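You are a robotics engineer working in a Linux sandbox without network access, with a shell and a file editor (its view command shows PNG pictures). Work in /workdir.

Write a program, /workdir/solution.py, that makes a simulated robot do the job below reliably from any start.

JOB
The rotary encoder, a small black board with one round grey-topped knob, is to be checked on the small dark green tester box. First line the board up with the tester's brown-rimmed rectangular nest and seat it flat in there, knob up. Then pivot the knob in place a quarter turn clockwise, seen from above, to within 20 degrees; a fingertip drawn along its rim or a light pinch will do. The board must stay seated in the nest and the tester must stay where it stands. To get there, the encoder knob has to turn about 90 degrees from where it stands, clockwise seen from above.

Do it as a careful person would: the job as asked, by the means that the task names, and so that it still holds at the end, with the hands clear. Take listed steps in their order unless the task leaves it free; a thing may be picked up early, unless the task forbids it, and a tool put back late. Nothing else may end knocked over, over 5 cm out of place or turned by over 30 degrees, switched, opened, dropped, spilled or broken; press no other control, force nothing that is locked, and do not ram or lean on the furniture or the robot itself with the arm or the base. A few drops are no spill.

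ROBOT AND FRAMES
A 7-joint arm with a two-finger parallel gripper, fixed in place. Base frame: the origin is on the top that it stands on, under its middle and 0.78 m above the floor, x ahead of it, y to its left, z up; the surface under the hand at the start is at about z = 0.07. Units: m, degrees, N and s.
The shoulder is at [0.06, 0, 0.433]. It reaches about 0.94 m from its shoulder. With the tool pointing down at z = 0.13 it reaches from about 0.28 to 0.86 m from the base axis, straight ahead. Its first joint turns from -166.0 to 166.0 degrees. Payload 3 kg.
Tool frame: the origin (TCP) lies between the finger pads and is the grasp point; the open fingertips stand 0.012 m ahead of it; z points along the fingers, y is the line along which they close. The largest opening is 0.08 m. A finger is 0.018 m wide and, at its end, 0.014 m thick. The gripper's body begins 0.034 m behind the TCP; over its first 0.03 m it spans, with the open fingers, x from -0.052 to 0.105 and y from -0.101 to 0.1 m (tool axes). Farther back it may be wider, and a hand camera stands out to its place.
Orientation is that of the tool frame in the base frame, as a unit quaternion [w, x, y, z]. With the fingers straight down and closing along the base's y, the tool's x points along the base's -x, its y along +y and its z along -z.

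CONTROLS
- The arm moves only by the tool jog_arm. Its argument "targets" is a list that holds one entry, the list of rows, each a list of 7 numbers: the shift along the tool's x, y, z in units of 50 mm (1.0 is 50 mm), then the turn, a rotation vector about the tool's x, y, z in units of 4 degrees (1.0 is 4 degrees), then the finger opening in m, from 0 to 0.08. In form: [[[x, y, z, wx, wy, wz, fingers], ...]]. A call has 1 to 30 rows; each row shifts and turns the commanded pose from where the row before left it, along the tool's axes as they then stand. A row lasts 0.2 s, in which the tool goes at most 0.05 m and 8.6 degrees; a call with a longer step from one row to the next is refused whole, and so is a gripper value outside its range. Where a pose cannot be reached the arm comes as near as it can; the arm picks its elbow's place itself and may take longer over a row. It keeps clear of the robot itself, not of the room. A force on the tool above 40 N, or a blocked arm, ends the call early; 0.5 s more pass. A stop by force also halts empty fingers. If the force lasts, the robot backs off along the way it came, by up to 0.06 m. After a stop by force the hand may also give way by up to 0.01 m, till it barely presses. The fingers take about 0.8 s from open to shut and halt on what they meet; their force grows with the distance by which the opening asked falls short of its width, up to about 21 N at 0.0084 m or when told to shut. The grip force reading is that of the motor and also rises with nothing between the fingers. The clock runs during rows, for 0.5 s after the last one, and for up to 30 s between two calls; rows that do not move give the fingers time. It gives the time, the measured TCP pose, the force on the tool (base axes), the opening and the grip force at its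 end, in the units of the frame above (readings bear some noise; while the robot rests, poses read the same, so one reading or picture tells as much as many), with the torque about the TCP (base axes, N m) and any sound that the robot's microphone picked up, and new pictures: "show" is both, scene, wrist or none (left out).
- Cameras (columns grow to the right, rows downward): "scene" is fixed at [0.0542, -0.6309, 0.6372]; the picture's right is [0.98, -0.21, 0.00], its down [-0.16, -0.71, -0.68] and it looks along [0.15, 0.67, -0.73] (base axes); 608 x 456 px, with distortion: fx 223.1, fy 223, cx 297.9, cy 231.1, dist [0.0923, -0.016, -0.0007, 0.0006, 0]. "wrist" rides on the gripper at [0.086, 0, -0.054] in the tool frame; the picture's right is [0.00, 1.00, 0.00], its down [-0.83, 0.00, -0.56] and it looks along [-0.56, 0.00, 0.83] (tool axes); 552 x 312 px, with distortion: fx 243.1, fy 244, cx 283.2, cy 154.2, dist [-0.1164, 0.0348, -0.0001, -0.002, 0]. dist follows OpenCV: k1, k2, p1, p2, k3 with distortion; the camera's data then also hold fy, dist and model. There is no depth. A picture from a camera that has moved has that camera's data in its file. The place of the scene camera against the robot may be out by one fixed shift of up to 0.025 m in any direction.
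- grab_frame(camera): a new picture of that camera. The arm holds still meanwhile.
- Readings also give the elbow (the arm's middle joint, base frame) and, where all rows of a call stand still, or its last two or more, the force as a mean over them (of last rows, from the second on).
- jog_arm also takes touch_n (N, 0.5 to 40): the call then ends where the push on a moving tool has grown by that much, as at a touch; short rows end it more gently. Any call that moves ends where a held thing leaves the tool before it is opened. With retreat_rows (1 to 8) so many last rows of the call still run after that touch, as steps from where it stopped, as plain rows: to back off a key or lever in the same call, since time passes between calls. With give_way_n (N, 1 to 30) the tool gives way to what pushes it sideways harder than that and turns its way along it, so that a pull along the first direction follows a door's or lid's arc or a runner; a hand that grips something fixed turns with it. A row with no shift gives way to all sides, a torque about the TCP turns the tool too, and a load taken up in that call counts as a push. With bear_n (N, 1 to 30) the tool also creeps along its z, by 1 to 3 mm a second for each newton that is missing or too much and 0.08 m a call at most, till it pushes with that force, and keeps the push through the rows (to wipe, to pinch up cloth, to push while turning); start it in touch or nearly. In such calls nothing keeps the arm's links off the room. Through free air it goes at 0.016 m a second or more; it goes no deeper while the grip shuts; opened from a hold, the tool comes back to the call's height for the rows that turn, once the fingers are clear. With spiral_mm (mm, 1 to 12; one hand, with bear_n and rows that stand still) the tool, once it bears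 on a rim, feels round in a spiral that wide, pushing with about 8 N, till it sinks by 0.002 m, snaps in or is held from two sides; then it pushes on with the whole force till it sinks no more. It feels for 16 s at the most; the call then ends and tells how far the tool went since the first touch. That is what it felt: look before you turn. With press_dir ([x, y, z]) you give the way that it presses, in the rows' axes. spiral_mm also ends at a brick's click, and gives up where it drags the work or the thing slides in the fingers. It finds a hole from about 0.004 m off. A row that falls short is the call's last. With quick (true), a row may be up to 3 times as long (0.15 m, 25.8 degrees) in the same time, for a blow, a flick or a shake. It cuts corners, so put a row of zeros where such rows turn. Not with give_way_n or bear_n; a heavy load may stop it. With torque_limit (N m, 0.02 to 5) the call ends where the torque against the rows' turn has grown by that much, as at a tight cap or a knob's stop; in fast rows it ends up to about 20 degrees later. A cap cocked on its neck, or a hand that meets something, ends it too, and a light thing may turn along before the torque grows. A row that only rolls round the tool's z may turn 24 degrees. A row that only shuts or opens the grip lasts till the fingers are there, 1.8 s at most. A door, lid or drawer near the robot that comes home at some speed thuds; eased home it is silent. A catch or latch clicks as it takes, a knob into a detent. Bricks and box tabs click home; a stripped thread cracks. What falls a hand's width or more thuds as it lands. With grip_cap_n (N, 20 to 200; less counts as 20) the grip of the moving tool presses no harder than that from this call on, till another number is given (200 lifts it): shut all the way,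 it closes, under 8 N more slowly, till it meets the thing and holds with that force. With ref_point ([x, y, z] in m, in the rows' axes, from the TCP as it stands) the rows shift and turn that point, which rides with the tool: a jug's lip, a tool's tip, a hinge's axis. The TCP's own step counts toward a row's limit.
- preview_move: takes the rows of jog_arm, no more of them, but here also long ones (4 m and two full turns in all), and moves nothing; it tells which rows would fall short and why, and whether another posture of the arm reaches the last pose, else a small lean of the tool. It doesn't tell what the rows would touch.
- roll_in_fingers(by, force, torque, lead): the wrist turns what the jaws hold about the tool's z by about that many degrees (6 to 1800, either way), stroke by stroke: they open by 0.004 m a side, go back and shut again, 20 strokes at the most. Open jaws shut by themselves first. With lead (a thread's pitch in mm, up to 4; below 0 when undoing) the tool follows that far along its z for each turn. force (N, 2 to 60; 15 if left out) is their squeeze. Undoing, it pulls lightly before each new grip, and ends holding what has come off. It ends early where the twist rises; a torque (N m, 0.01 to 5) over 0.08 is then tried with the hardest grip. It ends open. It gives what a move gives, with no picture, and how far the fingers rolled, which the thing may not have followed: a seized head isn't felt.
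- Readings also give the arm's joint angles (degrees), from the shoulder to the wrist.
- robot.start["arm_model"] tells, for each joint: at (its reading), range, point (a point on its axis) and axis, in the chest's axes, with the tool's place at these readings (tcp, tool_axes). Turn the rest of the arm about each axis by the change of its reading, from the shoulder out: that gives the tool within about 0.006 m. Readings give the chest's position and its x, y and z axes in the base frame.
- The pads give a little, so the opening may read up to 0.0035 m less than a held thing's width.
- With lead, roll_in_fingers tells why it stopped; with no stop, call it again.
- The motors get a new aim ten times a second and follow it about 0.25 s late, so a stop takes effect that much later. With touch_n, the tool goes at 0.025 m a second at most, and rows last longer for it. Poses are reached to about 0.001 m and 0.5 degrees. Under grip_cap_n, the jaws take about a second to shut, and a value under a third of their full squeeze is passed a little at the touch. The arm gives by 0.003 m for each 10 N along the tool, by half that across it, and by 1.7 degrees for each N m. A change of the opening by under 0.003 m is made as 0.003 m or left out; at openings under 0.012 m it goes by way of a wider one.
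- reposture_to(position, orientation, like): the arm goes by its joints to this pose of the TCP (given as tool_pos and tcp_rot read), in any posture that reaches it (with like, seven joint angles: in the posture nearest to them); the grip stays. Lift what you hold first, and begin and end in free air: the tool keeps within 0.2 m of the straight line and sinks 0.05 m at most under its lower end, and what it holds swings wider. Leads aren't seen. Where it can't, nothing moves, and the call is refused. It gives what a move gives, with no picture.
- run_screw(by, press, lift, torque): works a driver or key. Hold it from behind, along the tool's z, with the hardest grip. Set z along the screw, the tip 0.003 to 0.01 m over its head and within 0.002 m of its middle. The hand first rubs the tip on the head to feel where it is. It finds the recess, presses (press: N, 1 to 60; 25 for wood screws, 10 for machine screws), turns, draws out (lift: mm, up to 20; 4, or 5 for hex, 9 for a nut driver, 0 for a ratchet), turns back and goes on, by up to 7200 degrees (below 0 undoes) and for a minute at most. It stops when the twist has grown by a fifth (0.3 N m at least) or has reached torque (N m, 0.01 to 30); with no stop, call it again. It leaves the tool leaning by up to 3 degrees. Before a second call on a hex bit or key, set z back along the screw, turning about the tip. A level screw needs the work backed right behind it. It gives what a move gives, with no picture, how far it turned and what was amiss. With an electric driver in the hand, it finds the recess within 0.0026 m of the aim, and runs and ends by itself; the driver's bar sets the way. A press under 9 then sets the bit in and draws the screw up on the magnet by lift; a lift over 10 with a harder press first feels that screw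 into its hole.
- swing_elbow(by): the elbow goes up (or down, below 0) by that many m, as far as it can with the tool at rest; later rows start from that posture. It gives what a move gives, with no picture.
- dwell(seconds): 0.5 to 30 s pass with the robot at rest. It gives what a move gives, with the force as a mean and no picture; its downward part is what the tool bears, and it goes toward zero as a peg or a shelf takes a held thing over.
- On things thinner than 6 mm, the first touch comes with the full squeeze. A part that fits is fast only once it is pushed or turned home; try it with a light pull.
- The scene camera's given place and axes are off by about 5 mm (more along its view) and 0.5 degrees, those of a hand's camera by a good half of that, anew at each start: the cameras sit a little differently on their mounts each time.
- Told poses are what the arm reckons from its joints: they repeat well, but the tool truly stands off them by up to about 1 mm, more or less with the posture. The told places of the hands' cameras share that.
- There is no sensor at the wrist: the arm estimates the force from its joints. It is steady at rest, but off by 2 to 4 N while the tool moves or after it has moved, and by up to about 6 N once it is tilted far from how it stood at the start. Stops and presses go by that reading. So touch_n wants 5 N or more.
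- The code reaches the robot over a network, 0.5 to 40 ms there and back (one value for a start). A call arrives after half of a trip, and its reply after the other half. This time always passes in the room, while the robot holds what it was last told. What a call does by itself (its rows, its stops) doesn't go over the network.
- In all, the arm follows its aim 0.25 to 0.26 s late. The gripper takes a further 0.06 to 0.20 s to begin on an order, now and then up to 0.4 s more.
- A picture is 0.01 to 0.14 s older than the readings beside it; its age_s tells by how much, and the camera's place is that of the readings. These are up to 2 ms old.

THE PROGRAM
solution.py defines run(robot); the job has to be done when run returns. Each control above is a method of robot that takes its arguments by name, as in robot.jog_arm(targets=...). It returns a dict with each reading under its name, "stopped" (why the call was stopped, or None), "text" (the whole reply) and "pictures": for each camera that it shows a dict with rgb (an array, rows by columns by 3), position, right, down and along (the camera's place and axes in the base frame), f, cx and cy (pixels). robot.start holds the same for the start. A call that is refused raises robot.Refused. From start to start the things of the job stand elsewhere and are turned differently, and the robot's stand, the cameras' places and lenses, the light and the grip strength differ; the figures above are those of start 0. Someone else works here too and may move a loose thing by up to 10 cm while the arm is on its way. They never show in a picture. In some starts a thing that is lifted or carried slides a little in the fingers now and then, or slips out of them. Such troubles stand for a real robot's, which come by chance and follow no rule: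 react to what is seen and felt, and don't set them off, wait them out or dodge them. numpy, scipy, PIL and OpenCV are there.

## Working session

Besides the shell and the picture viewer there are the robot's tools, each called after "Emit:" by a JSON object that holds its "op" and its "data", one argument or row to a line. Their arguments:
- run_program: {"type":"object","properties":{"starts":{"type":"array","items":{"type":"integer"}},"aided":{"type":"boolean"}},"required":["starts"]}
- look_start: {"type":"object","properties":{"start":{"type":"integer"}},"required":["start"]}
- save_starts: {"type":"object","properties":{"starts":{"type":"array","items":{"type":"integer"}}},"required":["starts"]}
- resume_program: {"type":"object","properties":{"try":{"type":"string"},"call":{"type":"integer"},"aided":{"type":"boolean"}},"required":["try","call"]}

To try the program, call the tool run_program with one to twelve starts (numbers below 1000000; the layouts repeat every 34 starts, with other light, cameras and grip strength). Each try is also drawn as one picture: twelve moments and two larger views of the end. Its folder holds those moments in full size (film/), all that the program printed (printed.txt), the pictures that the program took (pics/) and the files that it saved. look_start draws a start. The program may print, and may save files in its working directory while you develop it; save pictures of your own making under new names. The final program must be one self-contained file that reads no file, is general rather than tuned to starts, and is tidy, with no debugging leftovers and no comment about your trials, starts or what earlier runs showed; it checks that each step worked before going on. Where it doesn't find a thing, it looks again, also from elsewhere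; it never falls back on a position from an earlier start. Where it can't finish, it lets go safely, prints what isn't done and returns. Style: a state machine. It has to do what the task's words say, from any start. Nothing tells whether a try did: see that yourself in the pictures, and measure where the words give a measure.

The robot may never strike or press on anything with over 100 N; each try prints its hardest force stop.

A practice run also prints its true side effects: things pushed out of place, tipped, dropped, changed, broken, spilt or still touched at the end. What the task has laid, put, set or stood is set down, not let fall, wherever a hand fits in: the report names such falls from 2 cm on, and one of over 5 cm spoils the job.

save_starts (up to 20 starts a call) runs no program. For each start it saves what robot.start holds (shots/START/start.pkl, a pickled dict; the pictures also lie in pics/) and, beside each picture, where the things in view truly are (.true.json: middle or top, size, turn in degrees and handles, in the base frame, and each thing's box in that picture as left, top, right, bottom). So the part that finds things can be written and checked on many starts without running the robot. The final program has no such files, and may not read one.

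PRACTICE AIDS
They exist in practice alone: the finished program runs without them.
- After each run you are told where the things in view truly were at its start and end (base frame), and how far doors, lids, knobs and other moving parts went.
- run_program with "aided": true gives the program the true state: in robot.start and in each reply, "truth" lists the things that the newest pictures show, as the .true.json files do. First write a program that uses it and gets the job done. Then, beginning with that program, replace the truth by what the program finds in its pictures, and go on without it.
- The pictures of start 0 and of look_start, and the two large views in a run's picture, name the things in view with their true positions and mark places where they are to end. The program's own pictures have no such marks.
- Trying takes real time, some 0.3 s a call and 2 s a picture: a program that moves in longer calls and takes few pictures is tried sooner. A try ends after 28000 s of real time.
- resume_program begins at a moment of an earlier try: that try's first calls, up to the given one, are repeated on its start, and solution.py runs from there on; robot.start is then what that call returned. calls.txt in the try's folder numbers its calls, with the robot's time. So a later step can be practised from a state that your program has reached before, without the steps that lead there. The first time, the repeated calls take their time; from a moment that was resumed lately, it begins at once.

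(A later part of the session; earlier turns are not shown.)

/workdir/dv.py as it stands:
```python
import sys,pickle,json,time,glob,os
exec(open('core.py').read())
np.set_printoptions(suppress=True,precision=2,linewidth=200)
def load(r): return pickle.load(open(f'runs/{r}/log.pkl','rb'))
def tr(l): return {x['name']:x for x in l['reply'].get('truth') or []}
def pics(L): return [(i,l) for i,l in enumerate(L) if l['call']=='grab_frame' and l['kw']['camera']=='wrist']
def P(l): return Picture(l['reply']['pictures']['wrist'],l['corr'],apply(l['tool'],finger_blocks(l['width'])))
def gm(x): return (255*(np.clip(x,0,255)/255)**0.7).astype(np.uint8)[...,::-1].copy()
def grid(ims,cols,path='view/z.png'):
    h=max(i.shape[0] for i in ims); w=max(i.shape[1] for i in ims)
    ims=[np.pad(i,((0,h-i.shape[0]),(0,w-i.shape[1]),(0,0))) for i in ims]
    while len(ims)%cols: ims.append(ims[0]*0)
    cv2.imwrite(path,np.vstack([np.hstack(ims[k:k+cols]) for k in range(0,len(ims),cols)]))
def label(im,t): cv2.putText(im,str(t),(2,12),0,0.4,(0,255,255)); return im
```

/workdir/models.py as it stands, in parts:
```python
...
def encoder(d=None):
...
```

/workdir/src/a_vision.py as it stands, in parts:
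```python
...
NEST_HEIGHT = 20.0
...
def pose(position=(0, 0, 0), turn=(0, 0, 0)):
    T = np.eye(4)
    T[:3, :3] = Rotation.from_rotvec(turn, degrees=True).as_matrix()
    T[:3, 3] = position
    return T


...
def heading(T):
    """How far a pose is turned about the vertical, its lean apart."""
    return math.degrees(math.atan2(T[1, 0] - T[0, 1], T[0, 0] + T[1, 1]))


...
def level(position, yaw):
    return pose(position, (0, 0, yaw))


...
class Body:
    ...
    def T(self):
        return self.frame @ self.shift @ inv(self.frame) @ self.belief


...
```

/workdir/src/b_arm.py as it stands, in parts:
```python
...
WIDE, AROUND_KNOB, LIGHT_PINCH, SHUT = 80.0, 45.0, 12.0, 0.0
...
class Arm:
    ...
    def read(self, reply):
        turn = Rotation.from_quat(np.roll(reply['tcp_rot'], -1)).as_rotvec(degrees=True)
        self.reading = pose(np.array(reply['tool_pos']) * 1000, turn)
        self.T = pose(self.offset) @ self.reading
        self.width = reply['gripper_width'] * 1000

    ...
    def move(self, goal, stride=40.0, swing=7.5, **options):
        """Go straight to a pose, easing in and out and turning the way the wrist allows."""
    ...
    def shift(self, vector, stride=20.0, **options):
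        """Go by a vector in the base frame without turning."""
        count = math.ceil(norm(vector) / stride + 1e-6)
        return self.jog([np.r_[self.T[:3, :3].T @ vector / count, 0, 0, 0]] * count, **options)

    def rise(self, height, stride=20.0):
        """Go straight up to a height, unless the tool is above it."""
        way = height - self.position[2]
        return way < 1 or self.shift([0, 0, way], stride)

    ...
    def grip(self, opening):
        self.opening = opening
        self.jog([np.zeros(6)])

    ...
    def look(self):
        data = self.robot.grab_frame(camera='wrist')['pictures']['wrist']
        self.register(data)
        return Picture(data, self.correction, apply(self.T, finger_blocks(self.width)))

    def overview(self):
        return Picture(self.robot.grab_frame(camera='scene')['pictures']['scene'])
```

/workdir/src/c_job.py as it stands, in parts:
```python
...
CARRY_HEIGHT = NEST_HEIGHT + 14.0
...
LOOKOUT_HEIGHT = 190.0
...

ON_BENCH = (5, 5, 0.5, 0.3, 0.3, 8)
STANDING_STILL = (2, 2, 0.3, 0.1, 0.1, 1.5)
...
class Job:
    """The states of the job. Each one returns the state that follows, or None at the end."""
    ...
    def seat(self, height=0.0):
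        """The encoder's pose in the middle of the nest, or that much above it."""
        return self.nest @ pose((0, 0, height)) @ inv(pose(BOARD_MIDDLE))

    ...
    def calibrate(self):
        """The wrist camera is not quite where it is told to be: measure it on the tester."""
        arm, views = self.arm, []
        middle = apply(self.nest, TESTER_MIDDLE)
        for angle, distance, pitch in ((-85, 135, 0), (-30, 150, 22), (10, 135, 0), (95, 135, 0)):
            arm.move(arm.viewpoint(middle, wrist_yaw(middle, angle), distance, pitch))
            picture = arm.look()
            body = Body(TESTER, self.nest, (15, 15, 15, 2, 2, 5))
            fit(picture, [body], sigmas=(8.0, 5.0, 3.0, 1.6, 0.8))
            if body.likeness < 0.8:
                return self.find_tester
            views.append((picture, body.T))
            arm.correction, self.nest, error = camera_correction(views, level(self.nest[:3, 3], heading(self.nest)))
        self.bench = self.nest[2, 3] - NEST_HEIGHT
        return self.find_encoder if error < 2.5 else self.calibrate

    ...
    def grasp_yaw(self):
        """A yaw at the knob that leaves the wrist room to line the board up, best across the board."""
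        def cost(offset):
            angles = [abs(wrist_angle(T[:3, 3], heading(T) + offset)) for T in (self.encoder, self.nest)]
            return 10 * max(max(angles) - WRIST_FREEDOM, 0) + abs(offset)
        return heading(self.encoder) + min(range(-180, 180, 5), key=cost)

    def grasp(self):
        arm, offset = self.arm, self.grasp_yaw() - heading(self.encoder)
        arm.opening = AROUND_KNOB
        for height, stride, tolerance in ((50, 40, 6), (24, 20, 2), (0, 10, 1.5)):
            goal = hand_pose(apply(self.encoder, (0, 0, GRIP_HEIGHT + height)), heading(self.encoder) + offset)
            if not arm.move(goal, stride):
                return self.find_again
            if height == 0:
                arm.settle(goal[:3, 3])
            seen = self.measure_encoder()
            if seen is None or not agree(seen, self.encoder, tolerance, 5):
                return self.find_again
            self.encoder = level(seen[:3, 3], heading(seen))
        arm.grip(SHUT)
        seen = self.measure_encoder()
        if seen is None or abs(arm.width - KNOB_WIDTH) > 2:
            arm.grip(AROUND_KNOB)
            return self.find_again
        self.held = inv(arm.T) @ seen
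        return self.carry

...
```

```bash
cd /workdir && python - <<'E'
p='src/c_job.py'; s=open(p).read()
s=s.replace("ON_BENCH = (5, 5, 0.5, 0.3, 0.3, 8)","ON_BENCH = (5, 5, 0.1, 0.1, 0.1, 8)")
s=s.replace("""            self.encoder = visit""","XX")
s=s.replace("""        arm, offset = self.arm, self.grasp_yaw() - heading(self.encoder)
""","""        self.encoder = level([*self.encoder[:2, 3], self.bench], heading(self.encoder))
        arm, offset = self.arm, self.grasp_yaw() - heading(self.encoder)
""")
s=s.replace("self.encoder = level(seen[:3, 3], heading(seen))","self.encoder = level([*seen[:2, 3], self.bench], heading(seen))")
s=s.replace("WRIST_FREEDOM, 0) + abs(offset)","WRIST_FREEDOM, 0) + abs(abs(offset) - 90)")
s=s.replace("""            views.append((picture, body.T))
""","""            views.append((picture, body.T))
            self.references = [view[0] for view in views]
""")
open(p,'w').write(s)
E
cat > src/y_drop.py <<'E'


# ---- practice only: let go near the nest, then look from the calibration views
_carry=Job.carry
def carry(self):
    arm=self.arm; rng=np.random.default_rng(int(abs(arm.robot.start['pictures']['wrist']['f'])*1000))
    arm.shift([0,0,self.bench+CARRY_HEIGHT-(arm.T@self.held)[2,3]],stride=8)
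    a=rng.uniform(0,2*math.pi); d=rng.uniform(3,38)
    arm.move(pose((d*math.cos(a),d*math.sin(a),0))@self.seat(CARRY_HEIGHT-NEST_HEIGHT)@pose(turn=(0,0,rng.uniform(-20,20)))@inv(self.held),stride=20,swing=6)
    self.encoder=arm.T@self.held
    arm.grip(WIDE); arm.rise(self.bench+90)
    for ref in self.references[::-1]:
        arm.move(ref.told@inv(arm.mount)); arm.look()
    arm.rise(self.bench+LOOKOUT_HEIGHT); arm.overview()
Job.carry=carry
E
cat > build.sh <<'E'
#!/bin/bash
cd /workdir
cat src/a_vision.py src/b_arm.py src/c_job.py > core.py
if [ "$1" = final ]; then cp core.py solution.py; else cat core.py ${1:+src/$1} src/z_dev.py > solution.py; fi
python -c "import ast;ast.parse(open('solution.py').read())" && wc -l solution.py
E
./build.sh y_drop.py
```

```text
1023 solution.py
```

Emit:
{"op": "run_program", "data": {
  "starts": [27,28,29,30,31,32,33,34,35,36,37,38],
  "aided": true
}}

```text
start 27: the program ran to its end; ended at 64 s after 42 calls; force stops 0; side effects: none; picture: runs/010_start27/film.png
truly, at the start (base frame, m): rotary encoder middle [0.131, -0.523, 0.077], turned 164.0 degrees; encoder nest top [0.369, -0.481, 0.09], turned -45.0 degrees; encoder knob middle [0.132, -0.52, 0.093], turned to 0.0 degrees (shut 0.0, open 360.0); hot plate switch middle [0.491, -0.291, 0.097], turned to -12.0 degrees (shut -12.0, open 12.0); encoder tester middle [0.384, -0.497, 0.083], turned -45.0 degrees; encoder tester switch middle [0.397, -0.524, 0.094], turned to 12.0 degrees (shut -12.0, open 12.0); reflow hot plate middle [0.575, -0.266, 0.104], turned -45.0 degrees; parts scale middle [0.274, -0.175, 0.08], turned -45.0 degrees; small prototyping board middle [0.655, -0.075, 0.423], turned -37.0 degrees; relay module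 middle [0.704, -0.131, 0.365], turned -48.0 degrees; display module middle [0.613, -0.042, 0.293], turned -46.0 degrees; motion sensor board middle [0.702, -0.135, 0.297], turned -39.0 degrees; blank boards drawer middle [0.65, -0.043, 0.435], slid to -0.0 (shut 0.0, open 0.115); positioning drawer middle [0.65, -0.043, 0.37], slid to 0.0 (shut 0.0, open 0.115); relay module middle [0.741, -0.168, 0.365], turned -51.0 degrees; motion sensor board middle [0.737, -0.17, 0.297], turned -37.0 degrees
truly, at the end (base frame, m): rotary encoder middle [0.37, -0.478, 0.1], turned -27.0 degrees; encoder nest top [0.369, -0.481, 0.09], turned -45.0 degrees; encoder knob middle [0.369, -0.485, 0.115], turned to 0.0 degrees (shut 0.0, open 360.0); encoder tester switch middle [0.397, -0.524, 0.094], turned to 12.0 degrees (shut -12.0, open 12.0); encoder tester middle [0.384, -0.497, 0.083], turned -45.0 degrees; probe lead middle [0.579, -0.519, 0.077]; probe lead middle [0.647, -0.491, 0.08]; multimeter middle [0.669, -0.391, 0.093], turned -45.0 degrees; parts scale middle [0.274, -0.175, 0.08], turned -45.0 degrees; test probe middle [0.743, -0.58, 0.077], turned -45.0 degrees; test probe middle [0.778, -0.544, 0.077], turned -45.0 degrees; power resistor middle [0.794, -0.493, 0.077], turned -45.0 degrees
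truly, parts that move: encoder knob turns from 0 (shut) to 360 (open) degrees: 0 at the start, 0 to 0 on the way, 0 at the end; hot plate switch turns from -12 (shut) to 12 (open) degrees: -12 at the start, -12 to -12 on the way, -12 at the end; encoder tester switch turns from -12 (shut) to 12 (open) degrees: 12 at the start, 12 to 12 on the way, 12 at the end; blank boards drawer slides from 0 (shut) to 115 (open) mm: -0 at the start, -0 to -0 on the way, -0 at the end; positioning drawer slides from 0 (shut) to 115 (open) mm: 0 at the start, 0 to 0 on the way, 0 at the end; displays drawer slides from 0 (shut) to 115 (open) mm: 0 at the start, 0 to 0 on the way, 0 at the end; spares drawer slides from 0 (shut) to 115 (open) mm: 0 at the start, 0 to 0 on the way, 0 at the end; relays drawer slides from 0 (shut) to 115 (open) mm: 0 at the start, 0 to 0 on the way, 0 at the end
grasp carry

start 28: the program ran to its end; ended at 62 s after 41 calls; force stops 0; side effects: none; picture: runs/010_start28/film.png
truly, at the start (base frame, m): rotary encoder middle [0.313, -0.639, 0.077], turned -154.0 degrees; encoder nest top [0.349, -0.532, 0.09], turned -45.0 degrees; encoder knob middle [0.311, -0.636, 0.093], turned to 0.0 degrees (shut 0.0, open 360.0); tare button middle [0.245, -0.275, 0.089], slid to -0.0 (shut 0.0, open 0.002); parts scale middle [0.255, -0.226, 0.08], turned -45.0 degrees; encoder tester middle [0.364, -0.548, 0.083], turned -45.0 degrees; encoder tester switch middle [0.377, -0.575, 0.094], turned to 12.0 degrees (shut -12.0, open 12.0)
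truly, at the end (base frame, m): rotary encoder middle [0.351, -0.53, 0.097], turned -46.0 degrees; encoder nest top [0.349, -0.532, 0.09], turned -45.0 degrees; encoder knob middle [0.348, -0.532, 0.113], turned to 0.3 degrees (shut 0.0, open 360.0); encoder tester switch middle [0.377, -0.575, 0.094], turned to 12.0 degrees (shut -12.0, open 12.0); encoder tester middle [0.364, -0.548, 0.083], turned -45.0 degrees; probe lead middle [0.543, -0.554, 0.077]; hot plate switch middle [0.456, -0.326, 0.097], turned to -12.0 degrees (shut -12.0, open 12.0); probe lead middle [0.612, -0.527, 0.08]; meter dial middle [0.629, -0.431, 0.11], turned to -60.0 degrees (shut -60.0, open 60.0); multimeter middle [0.634, -0.427, 0.093], turned -45.0 degrees; reflow hot plate middle [0.54, -0.302, 0.104], turned -45.0 degrees; test probe middle [0.707, -0.615, 0.077], turned -45.0 degrees; test probe middle [0.743, -0.58, 0.077], turned -45.0 degrees; power resistor middle [0.758, -0.529, 0.077], turned -45.0 degrees
truly, parts that move: encoder knob turns from 0 (shut) to 360 (open) degrees: 0 at the start, 0 to 0.3 on the way, 0.3 at the end; tare button slides from 0 (shut) to 2 (open) mm: -0 at the start, -0 to -0 on the way, -0 at the end; encoder tester switch turns from -12 (shut) to 12 (open) degrees: 12 at the start, 12 to 12 on the way, 12 at the end; hot plate switch turns from -12 (shut) to 12 (open) degrees: -12 at the start, -12 to -12 on the way, -12 at the end; meter dial turns from -60 (shut) to 60 (open) degrees: -60 at the start, -60 to -60 on the way, -60 at the end; grey fan switch turns from -12 (shut) to 12 (open) degrees: -12 at the start, -12 to -12 on the way, -12 at the end
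grasp carry

start 29: the program ran to its end; ended at 64 s after 50 calls; force stops 0; side effects: none; picture: runs/010_start29/film.png
truly, at the start (base frame, m): rotary encoder middle [0.166, -0.459, 0.077], turned -114.0 degrees; encoder nest top [0.329, -0.513, 0.09], turned -45.0 degrees; encoder knob middle [0.164, -0.457, 0.093], turned to 0.0 degrees (shut 0.0, open 360.0); encoder tester middle [0.345, -0.528, 0.083], turned -45.0 degrees; encoder tester switch middle [0.357, -0.555, 0.094], turned to 12.0 degrees (shut -12.0, open 12.0); tare button middle [0.226, -0.255, 0.089], slid to -0.0 (shut 0.0, open 0.002)
truly, at the end (base frame, m): rotary encoder middle [0.33, -0.512, 0.097], turned -44.0 degrees; encoder nest top [0.329, -0.513, 0.09], turned -45.0 degrees; encoder knob middle [0.328, -0.514, 0.113], turned to 2.2 degrees (shut 0.0, open 360.0); encoder tester switch middle [0.357, -0.555, 0.094], turned to 12.0 degrees (shut -12.0, open 12.0); encoder tester middle [0.345, -0.528, 0.083], turned -45.0 degrees; probe lead middle [0.543, -0.554, 0.077]; probe lead middle [0.612, -0.527, 0.08]; tare button middle [0.226, -0.255, 0.089], slid to -0.0 (shut 0.0, open 0.002); multimeter middle [0.634, -0.427, 0.093], turned -45.0 degrees; parts scale middle [0.235, -0.206, 0.08], turned -45.0 degrees; test probe middle [0.707, -0.615, 0.077], turned -45.0 degrees
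truly, parts that move: encoder knob turns from 0 (shut) to 360 (open) degrees: 0 at the start, 0 to 2.2 on the way, 2.2 at the end; encoder tester switch turns from -12 (shut) to 12 (open) degrees: 12 at the start, 12 to 12 on the way, 12 at the end; tare button slides from 0 (shut) to 2 (open) mm: -0 at the start, -0 to -0 on the way, -0 at the end; hot plate switch turns from -12 (shut) to 12 (open) degrees: -12 at the start, -12 to -12 on the way, -12 at the end; meter dial turns from -60 (shut) to 60 (open) degrees: -60 at the start, -60 to -60 on the way, -60 at the end; grey fan switch turns from -12 (shut) to 12 (open) degrees: -12 at the start, -12 to -12 on the way, -12 at the end
grasp find_again grasp carry

start 30: the program ran to its end; ended at 124 s after 65 calls; force stops 0; side effects: none; picture: runs/010_start30/film.png
truly, at the start (base frame, m): rotary encoder middle [0.084, -0.465, 0.077], turned 78.0 degrees; encoder nest top [0.357, -0.541, 0.09], turned -45.0 degrees; encoder knob middle [0.087, -0.466, 0.093], turned to 0.0 degrees (shut 0.0, open 360.0); charger board middle [0.557, -0.062, 0.358], turned -50.0 degrees; display module middle [0.651, -0.151, 0.293], turned -42.0 degrees; controller board middle [0.563, -0.052, 0.297], turned -52.0 degrees; positioning drawer middle [0.65, -0.114, 0.37], slid to 0.0 (shut 0.0, open 0.115); chargers drawer middle [0.56, -0.024, 0.37], slid to 0.0 (shut 0.0, open 0.115); controller board middle [0.526, -0.023, 0.297], turned -49.0 degrees; charger board middle [0.585, -0.036, 0.358], turned -41.0 degrees; hot plate switch middle [0.491, -0.362, 0.097], turned to -12.0 degrees (shut -12.0, open 12.0); displays drawer middle [0.65, -0.114, 0.304], slid to 0.0 (shut 0.0, open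 0.115); controllers drawer middle [0.56, -0.024, 0.304], slid to 0.0 (shut 0.0, open 0.115); motion sensor board middle [0.702, -0.205, 0.297], turned -39.0 degrees; grey fan rotor middle [0.607, -0.15, 0.17], turned to -0.0 degrees (shut 0.0, open 360.0); parts scale middle [0.263, -0.235, 0.08], turned -45.0 degrees
truly, at the end (base frame, m): rotary encoder middle [0.269, -0.547, 0.077], turned -101.0 degrees; encoder nest top [0.357, -0.541, 0.09], turned -45.0 degrees; encoder knob middle [0.266, -0.546, 0.093], turned to 2.5 degrees (shut 0.0, open 360.0); encoder tester switch middle [0.385, -0.584, 0.094], turned to 12.0 degrees (shut -12.0, open 12.0); encoder tester middle [0.373, -0.556, 0.083], turned -45.0 degrees; probe lead middle [0.579, -0.589, 0.077]; probe lead middle [0.647, -0.562, 0.08]; reflow hot plate middle [0.575, -0.337, 0.104], turned -45.0 degrees; multimeter middle [0.669, -0.462, 0.093], turned -45.0 degrees; parts scale middle [0.263, -0.235, 0.08], turned -45.0 degrees; test probe middle [0.743, -0.65, 0.077], turned -45.0 degrees
truly, parts that move: encoder knob turns from 0 (shut) to 360 (open) degrees: 0 at the start, 0 to 2.5 on the way, 2.5 at the end; positioning drawer slides from 0 (shut) to 115 (open) mm: 0 at the start, 0 to 0 on the way, 0 at the end; chargers drawer slides from 0 (shut) to 115 (open) mm: 0 at the start, 0 to 0 on the way, 0 at the end; hot plate switch turns from -12 (shut) to 12 (open) degrees: -12 at the start, -12 to -12 on the way, -12 at the end; displays drawer slides from 0 (shut) to 115 (open) mm: 0 at the start, 0 to 0 on the way, 0 at the end; controllers drawer slides from 0 (shut) to 115 (open) mm: 0 at the start, 0 to 0 on the way, 0 at the end; grey fan rotor turns from 0 (shut) to 360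 (open) degrees: -0 at the start, -0 to -0 on the way, -0 at the end; tare button slides from 0 (shut) to 2 (open) mm: -0 at the start, -0 to -0 on the way, -0 at the end
grasp carry

start 31: the program ran to its end; ended at 58 s after 41 calls; force stops 0; side effects: none; picture: runs/010_start31/film.png
truly, at the start (base frame, m): rotary encoder middle [0.208, -0.536, 0.077], turned 1.0 degrees; encoder nest top [0.418, -0.602, 0.09], turned -45.0 degrees; encoder knob middle [0.208, -0.539, 0.093], turned to 0.0 degrees (shut 0.0, open 360.0); tare button middle [0.315, -0.344, 0.089], slid to -0.0 (shut 0.0, open 0.002)
truly, at the end (base frame, m): rotary encoder middle [0.427, -0.61, 0.102], turned 135.0 degrees; encoder nest top [0.418, -0.602, 0.09], turned -45.0 degrees; encoder knob middle [0.435, -0.623, 0.099], turned to 0.0 degrees (shut 0.0, open 360.0); encoder tester switch middle [0.446, -0.645, 0.094], turned to 12.0 degrees (shut -12.0, open 12.0); encoder tester middle [0.433, -0.617, 0.083], turned -45.0 degrees; probe lead middle [0.543, -0.554, 0.077]; probe lead middle [0.611, -0.527, 0.08]; test probe middle [0.707, -0.615, 0.077], turned -45.0 degrees; multimeter middle [0.634, -0.427, 0.093], turned -45.0 degrees; tare button middle [0.315, -0.344, 0.089], slid to -0.0 (shut 0.0, open 0.002); reflow hot plate middle [0.54, -0.302, 0.104], turned -45.0 degrees; parts scale middle [0.324, -0.296, 0.08], turned -45.0 degrees; red lead middle [0.783, -0.85, 0.085]
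truly, parts that move: encoder knob turns from 0 (shut) to 360 (open) degrees: 0 at the start, 0 to 0 on the way, 0 at the end; tare button slides from 0 (shut) to 2 (open) mm: -0 at the start, -0 to -0 on the way, -0 at the end; encoder tester switch turns from -12 (shut) to 12 (open) degrees: 12 at the start, 12 to 12 on the way, 12 at the end; hot plate switch turns from -12 (shut) to 12 (open) degrees: -12 at the start, -12 to -12 on the way, -12 at the end; meter dial turns from -60 (shut) to 60 (open) degrees: -60 at the start, -60 to -60 on the way, -60 at the end
grasp carry

start 32: the program ran to its end; ended at 241 s after 123 calls; force stops 0; side effects: none; picture: runs/010_start32/film.png
truly, at the start (base frame, m): rotary encoder middle [0.284, -0.665, 0.077], turned 93.0 degrees; encoder nest top [0.349, -0.595, 0.09], turned -45.0 degrees; encoder knob middle [0.287, -0.665, 0.093], turned to 0.0 degrees (shut 0.0, open 360.0); charger board middle [0.522, -0.027, 0.358], turned -50.0 degrees; small prototyping board middle [0.583, -0.074, 0.423], turned -41.0 degrees; small prototyping board middle [0.619, -0.11, 0.423], turned -37.0 degrees; display module middle [0.616, -0.115, 0.293], turned -42.0 degrees; positioning drawer middle [0.614, -0.079, 0.37], slid to 0.0 (shut 0.0, open 0.115); controller board middle [0.527, -0.017, 0.297], turned -52.0 degrees; blank boards drawer middle [0.614, -0.079, 0.435], slid to -0.0 (shut 0.0, open 0.115); displays drawer middle [0.614, -0.079, 0.304], slid to 0.0 (shut 0.0, open 0.115); charger board middle [0.549, -0.001, 0.358], turned -41.0 degrees; chargers drawer middle [0.524, 0.011, 0.37], slid to 0.0 (shut 0.0, open 0.115); controller board middle [0.49, 0.012, 0.297], turned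 -49.0 degrees; relay module middle [0.669, -0.167, 0.365], turned -48.0 degrees; controllers drawer middle [0.524, 0.011, 0.304], slid to 0.0 (shut 0.0, open 0.115)
truly, at the end (base frame, m): rotary encoder middle [0.35, -0.595, 0.097], turned -44.0 degrees; encoder nest top [0.349, -0.595, 0.09], turned -45.0 degrees; encoder knob middle [0.347, -0.598, 0.113], turned to -0.0 degrees (shut 0.0, open 360.0); encoder tester switch middle [0.377, -0.638, 0.094], turned to 12.0 degrees (shut -12.0, open 12.0); encoder tester middle [0.365, -0.611, 0.083], turned -45.0 degrees; probe lead middle [0.543, -0.554, 0.077]; probe lead middle [0.611, -0.527, 0.08]; hot plate switch middle [0.456, -0.326, 0.097], turned to -12.0 degrees (shut -12.0, open 12.0); tare button middle [0.246, -0.338, 0.089], slid to -0.0 (shut 0.0, open 0.002); test probe middle [0.707, -0.615, 0.077], turned -45.0 degrees; parts scale middle [0.255, -0.289, 0.08], turned -45.0 degrees; reflow hot plate middle [0.54, -0.302, 0.104], turned -45.0 degrees; test probe middle [0.742, -0.58, 0.077], turned -45.0 degrees
truly, parts that move: encoder knob turns from 0 (shut) to 360 (open) degrees: 0 at the start, 0 to 0 on the way, -0 at the end; positioning drawer slides from 0 (shut) to 115 (open) mm: 0 at the start, 0 to 0 on the way, 0 at the end; blank boards drawer slides from 0 (shut) to 115 (open) mm: -0 at the start, -0 to -0 on the way, -0 at the end; displays drawer slides from 0 (shut) to 115 (open) mm: 0 at the start, 0 to 0 on the way, 0 at the end; chargers drawer slides from 0 (shut) to 115 (open) mm: 0 at the start, 0 to 0 on the way, 0 at the end; controllers drawer slides from 0 (shut) to 115 (open) mm: 0 at the start, 0 to 0 on the way, 0 at the end; grey fan rotor turns from 0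 (shut) to 360 (open) degrees: -0 at the start, -0 to -0 on the way, -0 at the end; relays drawer slides from 0 (shut) to 115 (open) mm: 0 at the start, 0 to 0 on the way, 0 at the end
calibrate find_tester calibrate find_tester calibrate find_tester calibrate find_tester calibrate find_tester calibrate find_tester calibrate find_tester calibrate find_encoder grasp carry

start 33: the program ran to its end; ended at 57 s after 42 calls; force stops 0; side effects: none; picture: runs/010_start33/film.png
truly, at the start (base frame, m): rotary encoder middle [0.069, -0.408, 0.077], turned -15.0 degrees; encoder nest top [0.339, -0.452, 0.09], turned -45.0 degrees; encoder knob middle [0.069, -0.411, 0.093], turned to 0.0 degrees (shut 0.0, open 360.0); hot plate switch middle [0.456, -0.256, 0.097], turned to -12.0 degrees (shut -12.0, open 12.0); encoder tester middle [0.354, -0.467, 0.083], turned -45.0 degrees; encoder tester switch middle [0.367, -0.495, 0.094], turned to 12.0 degrees (shut -12.0, open 12.0); tare button middle [0.235, -0.194, 0.089], slid to -0.0 (shut 0.0, open 0.002); reflow hot plate middle [0.54, -0.231, 0.104], turned -45.0 degrees; positioning module middle [0.576, -0.011, 0.36], turned -44.0 degrees; capacitor middle [0.523, 0.029, 0.437], turned -45.0 degrees; display module middle [0.616, -0.045, 0.293], turned -42.0 degrees; display module middle [0.578, -0.007, 0.293], turned -46.0 degrees; parts scale middle [0.245, -0.146, 0.08], turned -45.0 degrees; positioning drawer middle [0.614, -0.008, 0.37], slid to 0.0 (shut 0.0, open 0.115); motion sensor board middle [0.702, -0.135, 0.297], turned -37.0 degrees; meter dial middle [0.629, -0.361, 0.11], turned to -60.0 degrees (shut -60.0, open 60.0)
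truly, at the end (base frame, m): rotary encoder middle [0.338, -0.452, 0.097], turned -43.0 degrees; encoder nest top [0.339, -0.452, 0.09], turned -45.0 degrees; encoder knob middle [0.336, -0.454, 0.113], turned to 0.0 degrees (shut 0.0, open 360.0); encoder tester switch middle [0.367, -0.495, 0.094], turned to 12.0 degrees (shut -12.0, open 12.0); encoder tester middle [0.354, -0.467, 0.083], turned -45.0 degrees; probe lead middle [0.543, -0.484, 0.077]; hot plate switch middle [0.456, -0.256, 0.097], turned to -12.0 degrees (shut -12.0, open 12.0); probe lead middle [0.611, -0.456, 0.08]; reflow hot plate middle [0.54, -0.231, 0.104], turned -45.0 degrees; multimeter middle [0.634, -0.356, 0.093], turned -45.0 degrees; tare button middle [0.235, -0.194, 0.089], slid to -0.0 (shut 0.0, open 0.002); test probe middle [0.707, -0.544, 0.077], turned -45.0 degrees; parts scale middle [0.245, -0.146, 0.08], turned -45.0 degrees
truly, parts that move: encoder knob turns from 0 (shut) to 360 (open) degrees: 0 at the start, 0 to 0 on the way, 0 at the end; hot plate switch turns from -12 (shut) to 12 (open) degrees: -12 at the start, -12 to -12 on the way, -12 at the end; encoder tester switch turns from -12 (shut) to 12 (open) degrees: 12 at the start, 12 to 12 on the way, 12 at the end; tare button slides from 0 (shut) to 2 (open) mm: -0 at the start, -0 to -0 on the way, -0 at the end; positioning drawer slides from 0 (shut) to 115 (open) mm: 0 at the start, 0 to 0 on the way, 0 at the end; meter dial turns from -60 (shut) to 60 (open) degrees: -60 at the start, -60 to -60 on the way, -60 at the end; displays drawer slides from 0 (shut) to 115 (open) mm: 0 at the start, 0 to 0 on the way, 0 at the end; sensors drawer slides from 0 (shut) to 115 (open) mm: 0 at the start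, 0 to 0 on the way, 0 at the end
grasp carry

start 34: the program ran to its end; ended at 62 s after 41 calls; force stops 0; side effects: none; picture: runs/010_start34/film.png
truly, at the start (base frame, m): rotary encoder middle [0.167, -0.462, 0.077], turned -14.0 degrees; encoder nest top [0.349, -0.462, 0.09], turned -45.0 degrees; encoder knob middle [0.166, -0.465, 0.093], turned to 0.0 degrees (shut 0.0, open 360.0); encoder tester switch middle [0.377, -0.504, 0.094], turned to 12.0 degrees (shut -12.0, open 12.0); encoder tester middle [0.364, -0.477, 0.083], turned -45.0 degrees
truly, at the end (base frame, m): rotary encoder middle [0.353, -0.458, 0.1], turned -53.0 degrees; encoder nest top [0.349, -0.462, 0.09], turned -45.0 degrees; encoder knob middle [0.356, -0.467, 0.113], turned to 11.9 degrees (shut 0.0, open 360.0); encoder tester switch middle [0.377, -0.504, 0.094], turned to 12.0 degrees (shut -12.0, open 12.0); encoder tester middle [0.364, -0.477, 0.083], turned -45.0 degrees; probe lead middle [0.543, -0.483, 0.077]; probe lead middle [0.612, -0.456, 0.08]; multimeter middle [0.634, -0.356, 0.093], turned -45.0 degrees; test probe middle [0.707, -0.544, 0.077], turned -45.0 degrees; parts scale middle [0.255, -0.155, 0.08], turned -45.0 degrees; test probe middle [0.743, -0.509, 0.077], turned -45.0 degrees; power resistor middle [0.758, -0.458, 0.077], turned -45.0 degrees
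truly, parts that move: encoder knob turns from 0 (shut) to 360 (open) degrees: 0 at the start, 0 to 11.9 on the way, 11.9 at the end; encoder tester switch turns from -12 (shut) to 12 (open) degrees: 12 at the start, 12 to 12 on the way, 12 at the end; hot plate switch turns from -12 (shut) to 12 (open) degrees: -12 at the start, -12 to -12 on the way, -12 at the end; tare button slides from 0 (shut) to 2 (open) mm: -0 at the start, -0 to -0 on the way, -0 at the end; meter dial turns from -60 (shut) to 60 (open) degrees: -60 at the start, -60 to -60 on the way, -60 at the end; grey fan switch turns from -12 (shut) to 12 (open) degrees: -12 at the start, -12 to -12 on the way, -12 at the end
grasp carry

start 35: the program ran to its end; ended at 53 s after 41 calls; force stops 0; side effects: none; picture: runs/010_start35/film.png
truly, at the start (base frame, m): rotary encoder middle [0.232, -0.49, 0.077], turned -11.0 degrees; encoder nest top [0.345, -0.529, 0.09], turned -45.0 degrees; encoder knob middle [0.231, -0.493, 0.093], turned to 0.0 degrees (shut 0.0, open 360.0); tare button middle [0.242, -0.271, 0.089], slid to -0.0 (shut 0.0, open 0.002); encoder tester middle [0.361, -0.544, 0.083], turned -45.0 degrees; encoder tester switch middle [0.373, -0.572, 0.094], turned to 12.0 degrees (shut -12.0, open 12.0); parts scale middle [0.251, -0.223, 0.08], turned -45.0 degrees; hot plate switch middle [0.456, -0.326, 0.097], turned to -12.0 degrees (shut -12.0, open 12.0); reflow hot plate middle [0.54, -0.302, 0.104], turned -45.0 degrees
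truly, at the end (base frame, m): rotary encoder middle [0.354, -0.534, 0.102], turned 132.0 degrees; encoder nest top [0.345, -0.529, 0.09], turned -45.0 degrees; encoder knob middle [0.362, -0.548, 0.099], turned to 11.3 degrees (shut 0.0, open 360.0); encoder tester switch middle [0.373, -0.572, 0.094], turned to 12.0 degrees (shut -12.0, open 12.0); encoder tester middle [0.361, -0.544, 0.083], turned -45.0 degrees; probe lead middle [0.543, -0.554, 0.077]; probe lead middle [0.612, -0.527, 0.08]; multimeter middle [0.634, -0.427, 0.093], turned -45.0 degrees; test probe middle [0.707, -0.615, 0.077], turned -45.0 degrees; parts scale middle [0.251, -0.223, 0.08], turned -45.0 degrees
truly, parts that move: encoder knob turns from 0 (shut) to 360 (open) degrees: 0 at the start, 0 to 11.3 on the way, 11.3 at the end; tare button slides from 0 (shut) to 2 (open) mm: -0 at the start, -0 to -0 on the way, -0 at the end; encoder tester switch turns from -12 (shut) to 12 (open) degrees: 12 at the start, 12 to 12 on the way, 12 at the end; hot plate switch turns from -12 (shut) to 12 (open) degrees: -12 at the start, -12 to -12 on the way, -12 at the end; meter dial turns from -60 (shut) to 60 (open) degrees: -60 at the start, -60 to -60 on the way, -60 at the end; grey fan switch turns from -12 (shut) to 12 (open) degrees: -12 at the start, -12 to -12 on the way, -12 at the end
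grasp carry

start 36: the program ran to its end; ended at 75 s after 52 calls; force stops 0; side effects: none; picture: runs/010_start36/film.png
truly, at the start (base frame, m): rotary encoder middle [0.28, -0.677, 0.077], turned -152.0 degrees; encoder nest top [0.345, -0.599, 0.09], turned -45.0 degrees; encoder knob middle [0.279, -0.674, 0.093], turned to 0.0 degrees (shut 0.0, open 360.0); hot plate switch middle [0.456, -0.326, 0.097], turned to -12.0 degrees (shut -12.0, open 12.0); tare button middle [0.242, -0.342, 0.089], slid to -0.0 (shut 0.0, open 0.002); parts scale middle [0.251, -0.293, 0.08], turned -45.0 degrees; reflow hot plate middle [0.54, -0.302, 0.104], turned -45.0 degrees; display module middle [0.578, -0.077, 0.293], turned -46.0 degrees; encoder tester middle [0.361, -0.615, 0.083], turned -45.0 degrees; relay module middle [0.669, -0.167, 0.365], turned -48.0 degrees; grey fan rotor middle [0.571, -0.114, 0.17], turned to -0.0 degrees (shut 0.0, open 360.0); meter dial middle [0.629, -0.431, 0.11], turned to -60.0 degrees (shut -60.0, open 60.0); encoder tester switch middle [0.373, -0.642, 0.094], turned to 12.0 degrees (shut -12.0, open 12.0); displays drawer middle [0.614, -0.079, 0.304], slid to 0.0 (shut 0.0, open 0.115); probe lead middle [0.543, -0.554, 0.077]; relay module middle [0.706, -0.203, 0.365], turned -51.0 degrees
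truly, at the end (base frame, m): rotary encoder middle [0.354, -0.608, 0.102], turned 135.0 degrees; encoder nest top [0.345, -0.599, 0.09], turned -45.0 degrees; encoder knob middle [0.36, -0.623, 0.099], turned to 11.7 degrees (shut 0.0, open 360.0); encoder tester switch middle [0.373, -0.642, 0.094], turned to 12.0 degrees (shut -12.0, open 12.0); encoder tester middle [0.361, -0.615, 0.083], turned -45.0 degrees; probe lead middle [0.543, -0.554, 0.077]; probe lead middle [0.612, -0.527, 0.08]; tare button middle [0.242, -0.342, 0.089], slid to -0.0 (shut 0.0, open 0.002); hot plate switch middle [0.456, -0.326, 0.097], turned to -12.0 degrees (shut -12.0, open 12.0); parts scale middle [0.251, -0.293, 0.08], turned -45.0 degrees; reflow hot plate middle [0.54, -0.302, 0.104], turned -45.0 degrees
truly, parts that move: encoder knob turns from 0 (shut) to 360 (open) degrees: 0 at the start, 0 to 11.7 on the way, 11.7 at the end; hot plate switch turns from -12 (shut) to 12 (open) degrees: -12 at the start, -12 to -12 on the way, -12 at the end; tare button slides from 0 (shut) to 2 (open) mm: -0 at the start, -0 to -0 on the way, -0 at the end; grey fan rotor turns from 0 (shut) to 360 (open) degrees: -0 at the start, -0 to -0 on the way, -0 at the end; meter dial turns from -60 (shut) to 60 (open) degrees: -60 at the start, -60 to -60 on the way, -60 at the end; encoder tester switch turns from -12 (shut) to 12 (open) degrees: 12 at the start, 12 to 12 on the way, 12 at the end; displays drawer slides from 0 (shut) to 115 (open) mm: 0 at the start, 0 to 0 on the way, 0 at the end; relays drawer slides from 0 (shut) to 115 (open) mm: 0 at the start, 0 to 0 on the way, 0 at the end
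grasp carry

start 37: the program ran to its end; ended at 61 s after 41 calls; force stops 0; side effects: none; picture: runs/010_start37/film.png
truly, at the start (base frame, m): rotary encoder middle [0.407, -0.174, 0.077], turned -137.0 degrees; encoder nest top [0.635, 0.02, 0.09], turned 0.0 degrees; encoder knob middle [0.405, -0.172, 0.093], turned to 0.0 degrees (shut 0.0, open 360.0); tare button middle [0.38, 0.129, 0.089], slid to -0.0 (shut 0.0, open 0.002); parts scale middle [0.352, 0.17, 0.08], turned 0.0 degrees; encoder tester middle [0.657, 0.02, 0.083], turned 0.0 degrees; encoder tester switch middle [0.685, 0.009, 0.094], turned to 12.0 degrees (shut -12.0, open 12.0); hot plate switch middle [0.603, 0.241, 0.097], turned to -12.0 degrees (shut -12.0, open 12.0)
truly, at the end (base frame, m): rotary encoder middle [0.637, 0.022, 0.099], turned -8.0 degrees; encoder nest top [0.635, 0.02, 0.09], turned 0.0 degrees; encoder knob middle [0.632, 0.019, 0.114], turned to -0.0 degrees (shut 0.0, open 360.0); encoder tester switch middle [0.685, 0.009, 0.094], turned to 12.0 degrees (shut -12.0, open 12.0); encoder tester middle [0.657, 0.02, 0.083], turned 0.0 degrees; probe lead middle [0.826, 0.142, 0.077]; hot plate switch middle [0.603, 0.241, 0.097], turned to -12.0 degrees (shut -12.0, open 12.0); probe lead middle [0.855, 0.21, 0.08]; meter dial middle [0.8, 0.29, 0.11], turned to -60.0 degrees (shut -60.0, open 60.0); reflow hot plate middle [0.645, 0.318, 0.104], turned 0.0 degrees; multimeter middle [0.8, 0.296, 0.093], turned 0.0 degrees; parts scale middle [0.352, 0.17, 0.08], turned 0.0 degrees; test probe middle [0.985, 0.215, 0.077], turned 0.0 degrees; test probe middle [0.985, 0.265, 0.077], turned 0.0 degrees
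truly, parts that move: encoder knob turns from 0 (shut) to 360 (open) degrees: 0 at the start, 0 to 0 on the way, -0 at the end; tare button slides from 0 (shut) to 2 (open) mm: -0 at the start, -0 to -0 on the way, -0 at the end; encoder tester switch turns from -12 (shut) to 12 (open) degrees: 12 at the start, 12 to 12 on the way, 12 at the end; hot plate switch turns from -12 (shut) to 12 (open) degrees: -12 at the start, -12 to -12 on the way, -12 at the end; meter dial turns from -60 (shut) to 60 (open) degrees: -60 at the start, -60 to -60 on the way, -60 at the end; grey fan switch turns from -12 (shut) to 12 (open) degrees: -12 at the start, -12 to -12 on the way, -12 at the end
grasp carry

start 38: the program ran to its end; ended at 63 s after 42 calls; force stops 0; side effects: none; picture: runs/010_start38/film.png
truly, at the start (base frame, m): rotary encoder middle [0.288, -0.625, 0.077], turned -9.0 degrees; encoder nest top [0.425, -0.59, 0.09], turned -45.0 degrees; encoder knob middle [0.287, -0.628, 0.093], turned to 0.0 degrees (shut 0.0, open 360.0)
truly, at the end (base frame, m): rotary encoder middle [0.432, -0.592, 0.1], turned 139.0 degrees; encoder nest top [0.425, -0.59, 0.09], turned -45.0 degrees; encoder knob middle [0.442, -0.605, 0.099], turned to 0.4 degrees (shut 0.0, open 360.0); encoder tester switch middle [0.453, -0.633, 0.094], turned to 12.0 degrees (shut -12.0, open 12.0); encoder tester middle [0.441, -0.606, 0.083], turned -45.0 degrees; probe lead middle [0.614, -0.554, 0.077]; probe lead middle [0.682, -0.527, 0.08]; test probe middle [0.778, -0.615, 0.077], turned -45.0 degrees; reflow hot plate middle [0.611, -0.302, 0.104], turned -45.0 degrees; parts scale middle [0.331, -0.284, 0.08], turned -45.0 degrees
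truly, parts that move: encoder knob turns from 0 (shut) to 360 (open) degrees: 0 at the start, 0 to 0.4 on the way, 0.4 at the end; encoder tester switch turns from -12 (shut) to 12 (open) degrees: 12 at the start, 12 to 12 on the way, 12 at the end; tare button slides from 0 (shut) to 2 (open) mm: -0 at the start, -0 to -0 on the way, -0 at the end; hot plate switch turns from -12 (shut) to 12 (open) degrees: -12 at the start, -12 to -12 on the way, -12 at the end; meter dial turns from -60 (shut) to 60 (open) degrees: -60 at the start, -60 to -60 on the way, -60 at the end
grasp carry
```

```bash
cd /workdir && sed -n '1,40p' runs/010_start32/dbg.txt | grep -E "fit|cal|STATE|sight" | sed -E 's/ +/ /g' | cut -c1-130; echo; sed -n '/STATE find_encoder/,/STATE grasp/p' runs/010_start30/dbg.txt | grep -E "fit|cal|STATE|sight|jog" | sed -E 's/ F \[.*//; s/ shift.*//; s/ +/ /g' | cut -c1-130; grep -h "left the tool" runs/010_*/dbg.txt | cut -c1-200; for r in runs/009* runs/010*; do sed -n '/STATE calibrate/,/STATE find_/p' $r/dbg.txt | grep -o "T like [0-9.]*" | head -4 | cut -c8- | tr '\n' ' '; echo -n '| '; done
```

```text
STATE find_tester
 sight [(0.19, 341, -579), (0.28, 303, 38), (0.32, 786, -424), (0.36, 562, -411)]
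 sight [(0.14, 345, -603), (0.3, 805, -446), (0.33, 477, -259), (0.35, 611, -474)]
 sight [(0.21, 350, -599), (0.6, 279, -656), (0.64, 553, -485), (0.88, 441, -457)]
 fit T like 0.93 at [ 347.76 -596.69 95.51] yaw -45.3 tilt 0.1 shift [-2.23 2.32 5.51 -0.04 0.12 -0.25];
 fit T like 0.42 at [ 377.23 -626.19 95.03] yaw 134.9 tilt 1.8 shift [-2.74 3.3 5.03 -1.07 1.41 -0.06];
 fit T like 0.44 at [ 385.2 -602.65 60.35] yaw -138.4 tilt 1.8 shift [ 15.63 -12.53 -29.65 1.76 0.23 11.56];
STATE calibrate
 fit T like 0.92 at [ 348.4 -595.37 95.07] yaw -45.3 tilt 0.3 shift [-0.48 1.39 -0.44 0.17 0.23 -0.05];
 cal [ 0. -2.63 3.91 -0.02 0.06 0.04] [ 348.5 -595.51 90.13 0. 0. -45.26] 0.15
 fit T like 0.47 at [ 350.69 -595.58 87.74] yaw -45.6 tilt 7.5 shift [ 1.59 1.51 -2.39 -7.53 0.53 -0.3 ];
STATE find_tester
 sight [(0.17, 341, -578), (0.28, 855, -403), (0.3, 684, -162), (0.33, 704, -171)]
 sight [(0.16, 351, -597), (0.29, 584, -477), (0.52, 127, -536), (0.54, 292, -668)]
 sight [(0.15, 351, -598), (0.65, 191, -539), (0.66, 285, -666), (0.78, 356, -443)]
 fit T like 0.95 at [ 350.48 -597.97 90.36] yaw -45.1 tilt 0.4 shift [-0.03 0.01 0.36 0.39 0.05 -0.11];
 fit T like 0.34 at [ 381.19 -628.75 90.15] yaw 134.6 tilt 0.4 shift [-0.27 0.15 0.15 -0.38 0.19 -0.37];
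 fit T like 0.23 at [ 377.95 -591.95 77.64] yaw -110.3 tilt 4.9 shift [ 15. 4.59 -12.36 -2.3 4.28 -5.33];
STATE calibrate
 fit T like 0.93 at [ 348.65 -595.43 90.47] yaw -45.3 tilt 0.2 shift [-3.1 0.5 0.08 -0.18 -0.12 -0.15];
 cal [ 0.02 -2.71 4. -0.01 0.06 0.04] [ 348.62 -595.46 90.13 0. 0. -45.21] 0.14

STATE find_encoder
 #36 jog_arm t 87.2 p [ 368. -546.4 259.4]
 sight [(0.57, 242, -320), (0.66, 544, -688), (0.71, 515, -309), (0.84, 307, 565)]
 #38 jog_arm t 89.4 p [ 357.3 -541.5 259.6]
 sight [(0.12, 84, -463), (0.43, 333, -239), (0.63, 540, -540), (0.73, 441, -132)]
 #40 jog_arm t 92.9 p [ 66. -479.1 184.5]
 sight [(0.27, 87, -464), (0.59, 258, -297), (0.59, 133, -306), (0.7, 76, -364)]
 fit E like 0.89 at [ 87.83 -463.74 68.65] yaw 77.8 tilt 0.3
 fit E like 0.76 at [ 88.95 -463.48 67.33] yaw 135.6 tilt 0.5
 fit E like 0.65 at [ 89.51 -462.55 65.84] yaw 44.7 tilt 0.1
STATE grasp
  #53 jog_arm t 106.4 p [ 306.  -527.2  132.6] F [-0.2, -0.5, 0.3] w 0.0 24.9 j7 3.9 el 0.6359  stopped in row 17: the held thing left the tool; the commanded pose is now the measured one
0.91 0.93 0.92 0.92 | 0.92 0.94 0.93 0.92 | 0.94 0.96 0.94 0.95 | 0.94 0.96 0.94 0.93 | 0.93 0.95 0.94 0.95 | 0.91 0.93 0.92 0.93 | 0.92 0.94 0.93 0.94 | 0.93 0.95 0.93 0.93 | 0.93 0.95 0.94 0.96 | 0.93 0.96 0.94 0.95 | 0.91 0.93 0.93 0.93 | 0.93 0.96 0.94 0.95 | 0.92 0.96 0.93 0.91 | 0.93 0.95 0.94 0.94 | 0.93 0.96 0.94 0.94 | 0.92 0.95 0.93 0.93 | 0.94 0.96 0.93 0.94 | 0.92 0.47 0.93 0.45 | 0.93 0.96 0.94 0.94 | 0.93 0.95 0.93 0.94 | 0.93 0.96 0.94 0.94 | 0.93 0.96 0.94 0.95 | 0.93 0.95 0.93 0.92 | 0.92 0.94 0.92 0.93 | 
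```

```bash
cd /workdir && sed -n '1,/STATE find_encoder/p' runs/010_start30/dbg.txt | grep -E "fit|cal|STATE|sight|jog" | sed -E 's/ F \[.*//; s/ shift.*//; s/ +/ /g' | cut -c1-110 | head -34; python - <<'E'
exec(open('/workdir/dv.py').read())
L=load('010_start32'); c=[(i,l) for i,l in pics(L) if l['state']=='calibrate'][:2]
L2=load('010_start30'); 
grid([label(gm(P(l).rgb),i) for i,l in c]+[gm(L2[0]['reply']['pictures']['scene']['rgb'].astype(float))[144:,:552]],3)
E
```

```text
STATE find_tester
 sight [(0.08, 351, -555), (0.3, 637, -523), (0.36, 499, -304), (0.4, 793, -353)]
 #2 jog_arm t 4.5 p [ 392.3 -296.2 400. ]
 sight [(0.11, 357, -529), (0.33, 617, -484), (0.4, 499, -294), (0.43, 602, -690)]
 #4 jog_arm t 7.8 p [ 345.3 -515.3 188.4]
 sight [(0.26, 347, -528), (0.48, 515, -399), (0.74, 321, -639), (0.82, 471, -527)]
 fit T like 0.69 at [ 352.75 -534.58 87.01] yaw -45.0 tilt 0.9
 fit T like 0.39 at [ 382.46 -564.18 86.28] yaw 135.2 tilt 1.5
 fit T like 0.27 at [ 375.92 -522.21 68.18] yaw -136.1 tilt 1.3
 fit T like 0.28 at [ 521.86 -386.5 95.95] yaw -7.3 tilt 0.8
 fit T like 0.27 at [ 575.01 -408.64 90.63] yaw 158.0 tilt 0.6
 fit T like 0.35 at [ 548.99 -393.85 87.66] yaw 134.6 tilt 0.6
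 fit T like 0.43 at [ 318.53 -643.97 88.81] yaw -65.7 tilt 1.7
 fit T like 0.15 at [ 320.47 -648.66 89.78] yaw -145.1 tilt 0.3
 fit T like -0.14 at [ 319.11 -664.77 83.85] yaw 125.7 tilt 1.1
 #6 jog_arm t 12.7 p [ 599.7 -477.4 188.4]
 sight [(0.27, 817, -297), (0.43, 633, -426), (0.43, 627, -430), (0.48, 719, -612)]
 fit T like 0.30 at [ 829.61 -307.5 92.86] yaw 37.0 tilt 0.8
 fit T like 0.17 at [ 841.62 -265.97 83.5 ] yaw -97.0 tilt 1.1
 fit T like 0.14 at [ 826.51 -317.12 94.01] yaw 100.6 tilt 1.0
 fit T like 0.18 at [ 648.19 -424.57 80.74] yaw -37.2 tilt 2.3
 fit T like -0.03 at [ 687.16 -454.79 81.39] yaw 133.6 tilt 1.9
 fit T like 0.21 at [ 672.08 -398.89 68.86] yaw -65.6 tilt 1.8
 fit T like 0.19 at [ 642.86 -432.74 75.5 ] yaw -40.1 tilt 1.6
 fit T like 0.14 at [ 600.87 -439.71 85.11] yaw 45.0 tilt 4.0
 fit T like 0.12 at [ 686.08 -457.99 66.01] yaw 140.0 tilt 2.2
 fit T like 0.11 at [ 712.23 -611.56 95.42] yaw 165.9 tilt 0.8
 fit T like 0.12 at [ 668.13 -602.35 87.53] yaw -4.1 tilt 1.0
 fit T like 0.18 at [ 677.94 -614.85 87.22] yaw 43.5 tilt 0.5
 #8 jog_arm t 19.1 p [ 479.2 -294.7 188.6]
 sight [(0.33, 538, -80), (0.41, 485, -304), (0.44, 597, -210), (0.68, 414, -208)]
 fit T like 0.18 at [542.39 -78.85 86.08] yaw -81.7 tilt 0.8
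 fit T like 0.17 at [ 582.05 -137.79 79.05] yaw 138.6 tilt 2.2
 fit T like 0.09 at [556.22 -76.31 82.2 ] yaw -98.5 tilt 1.1
```

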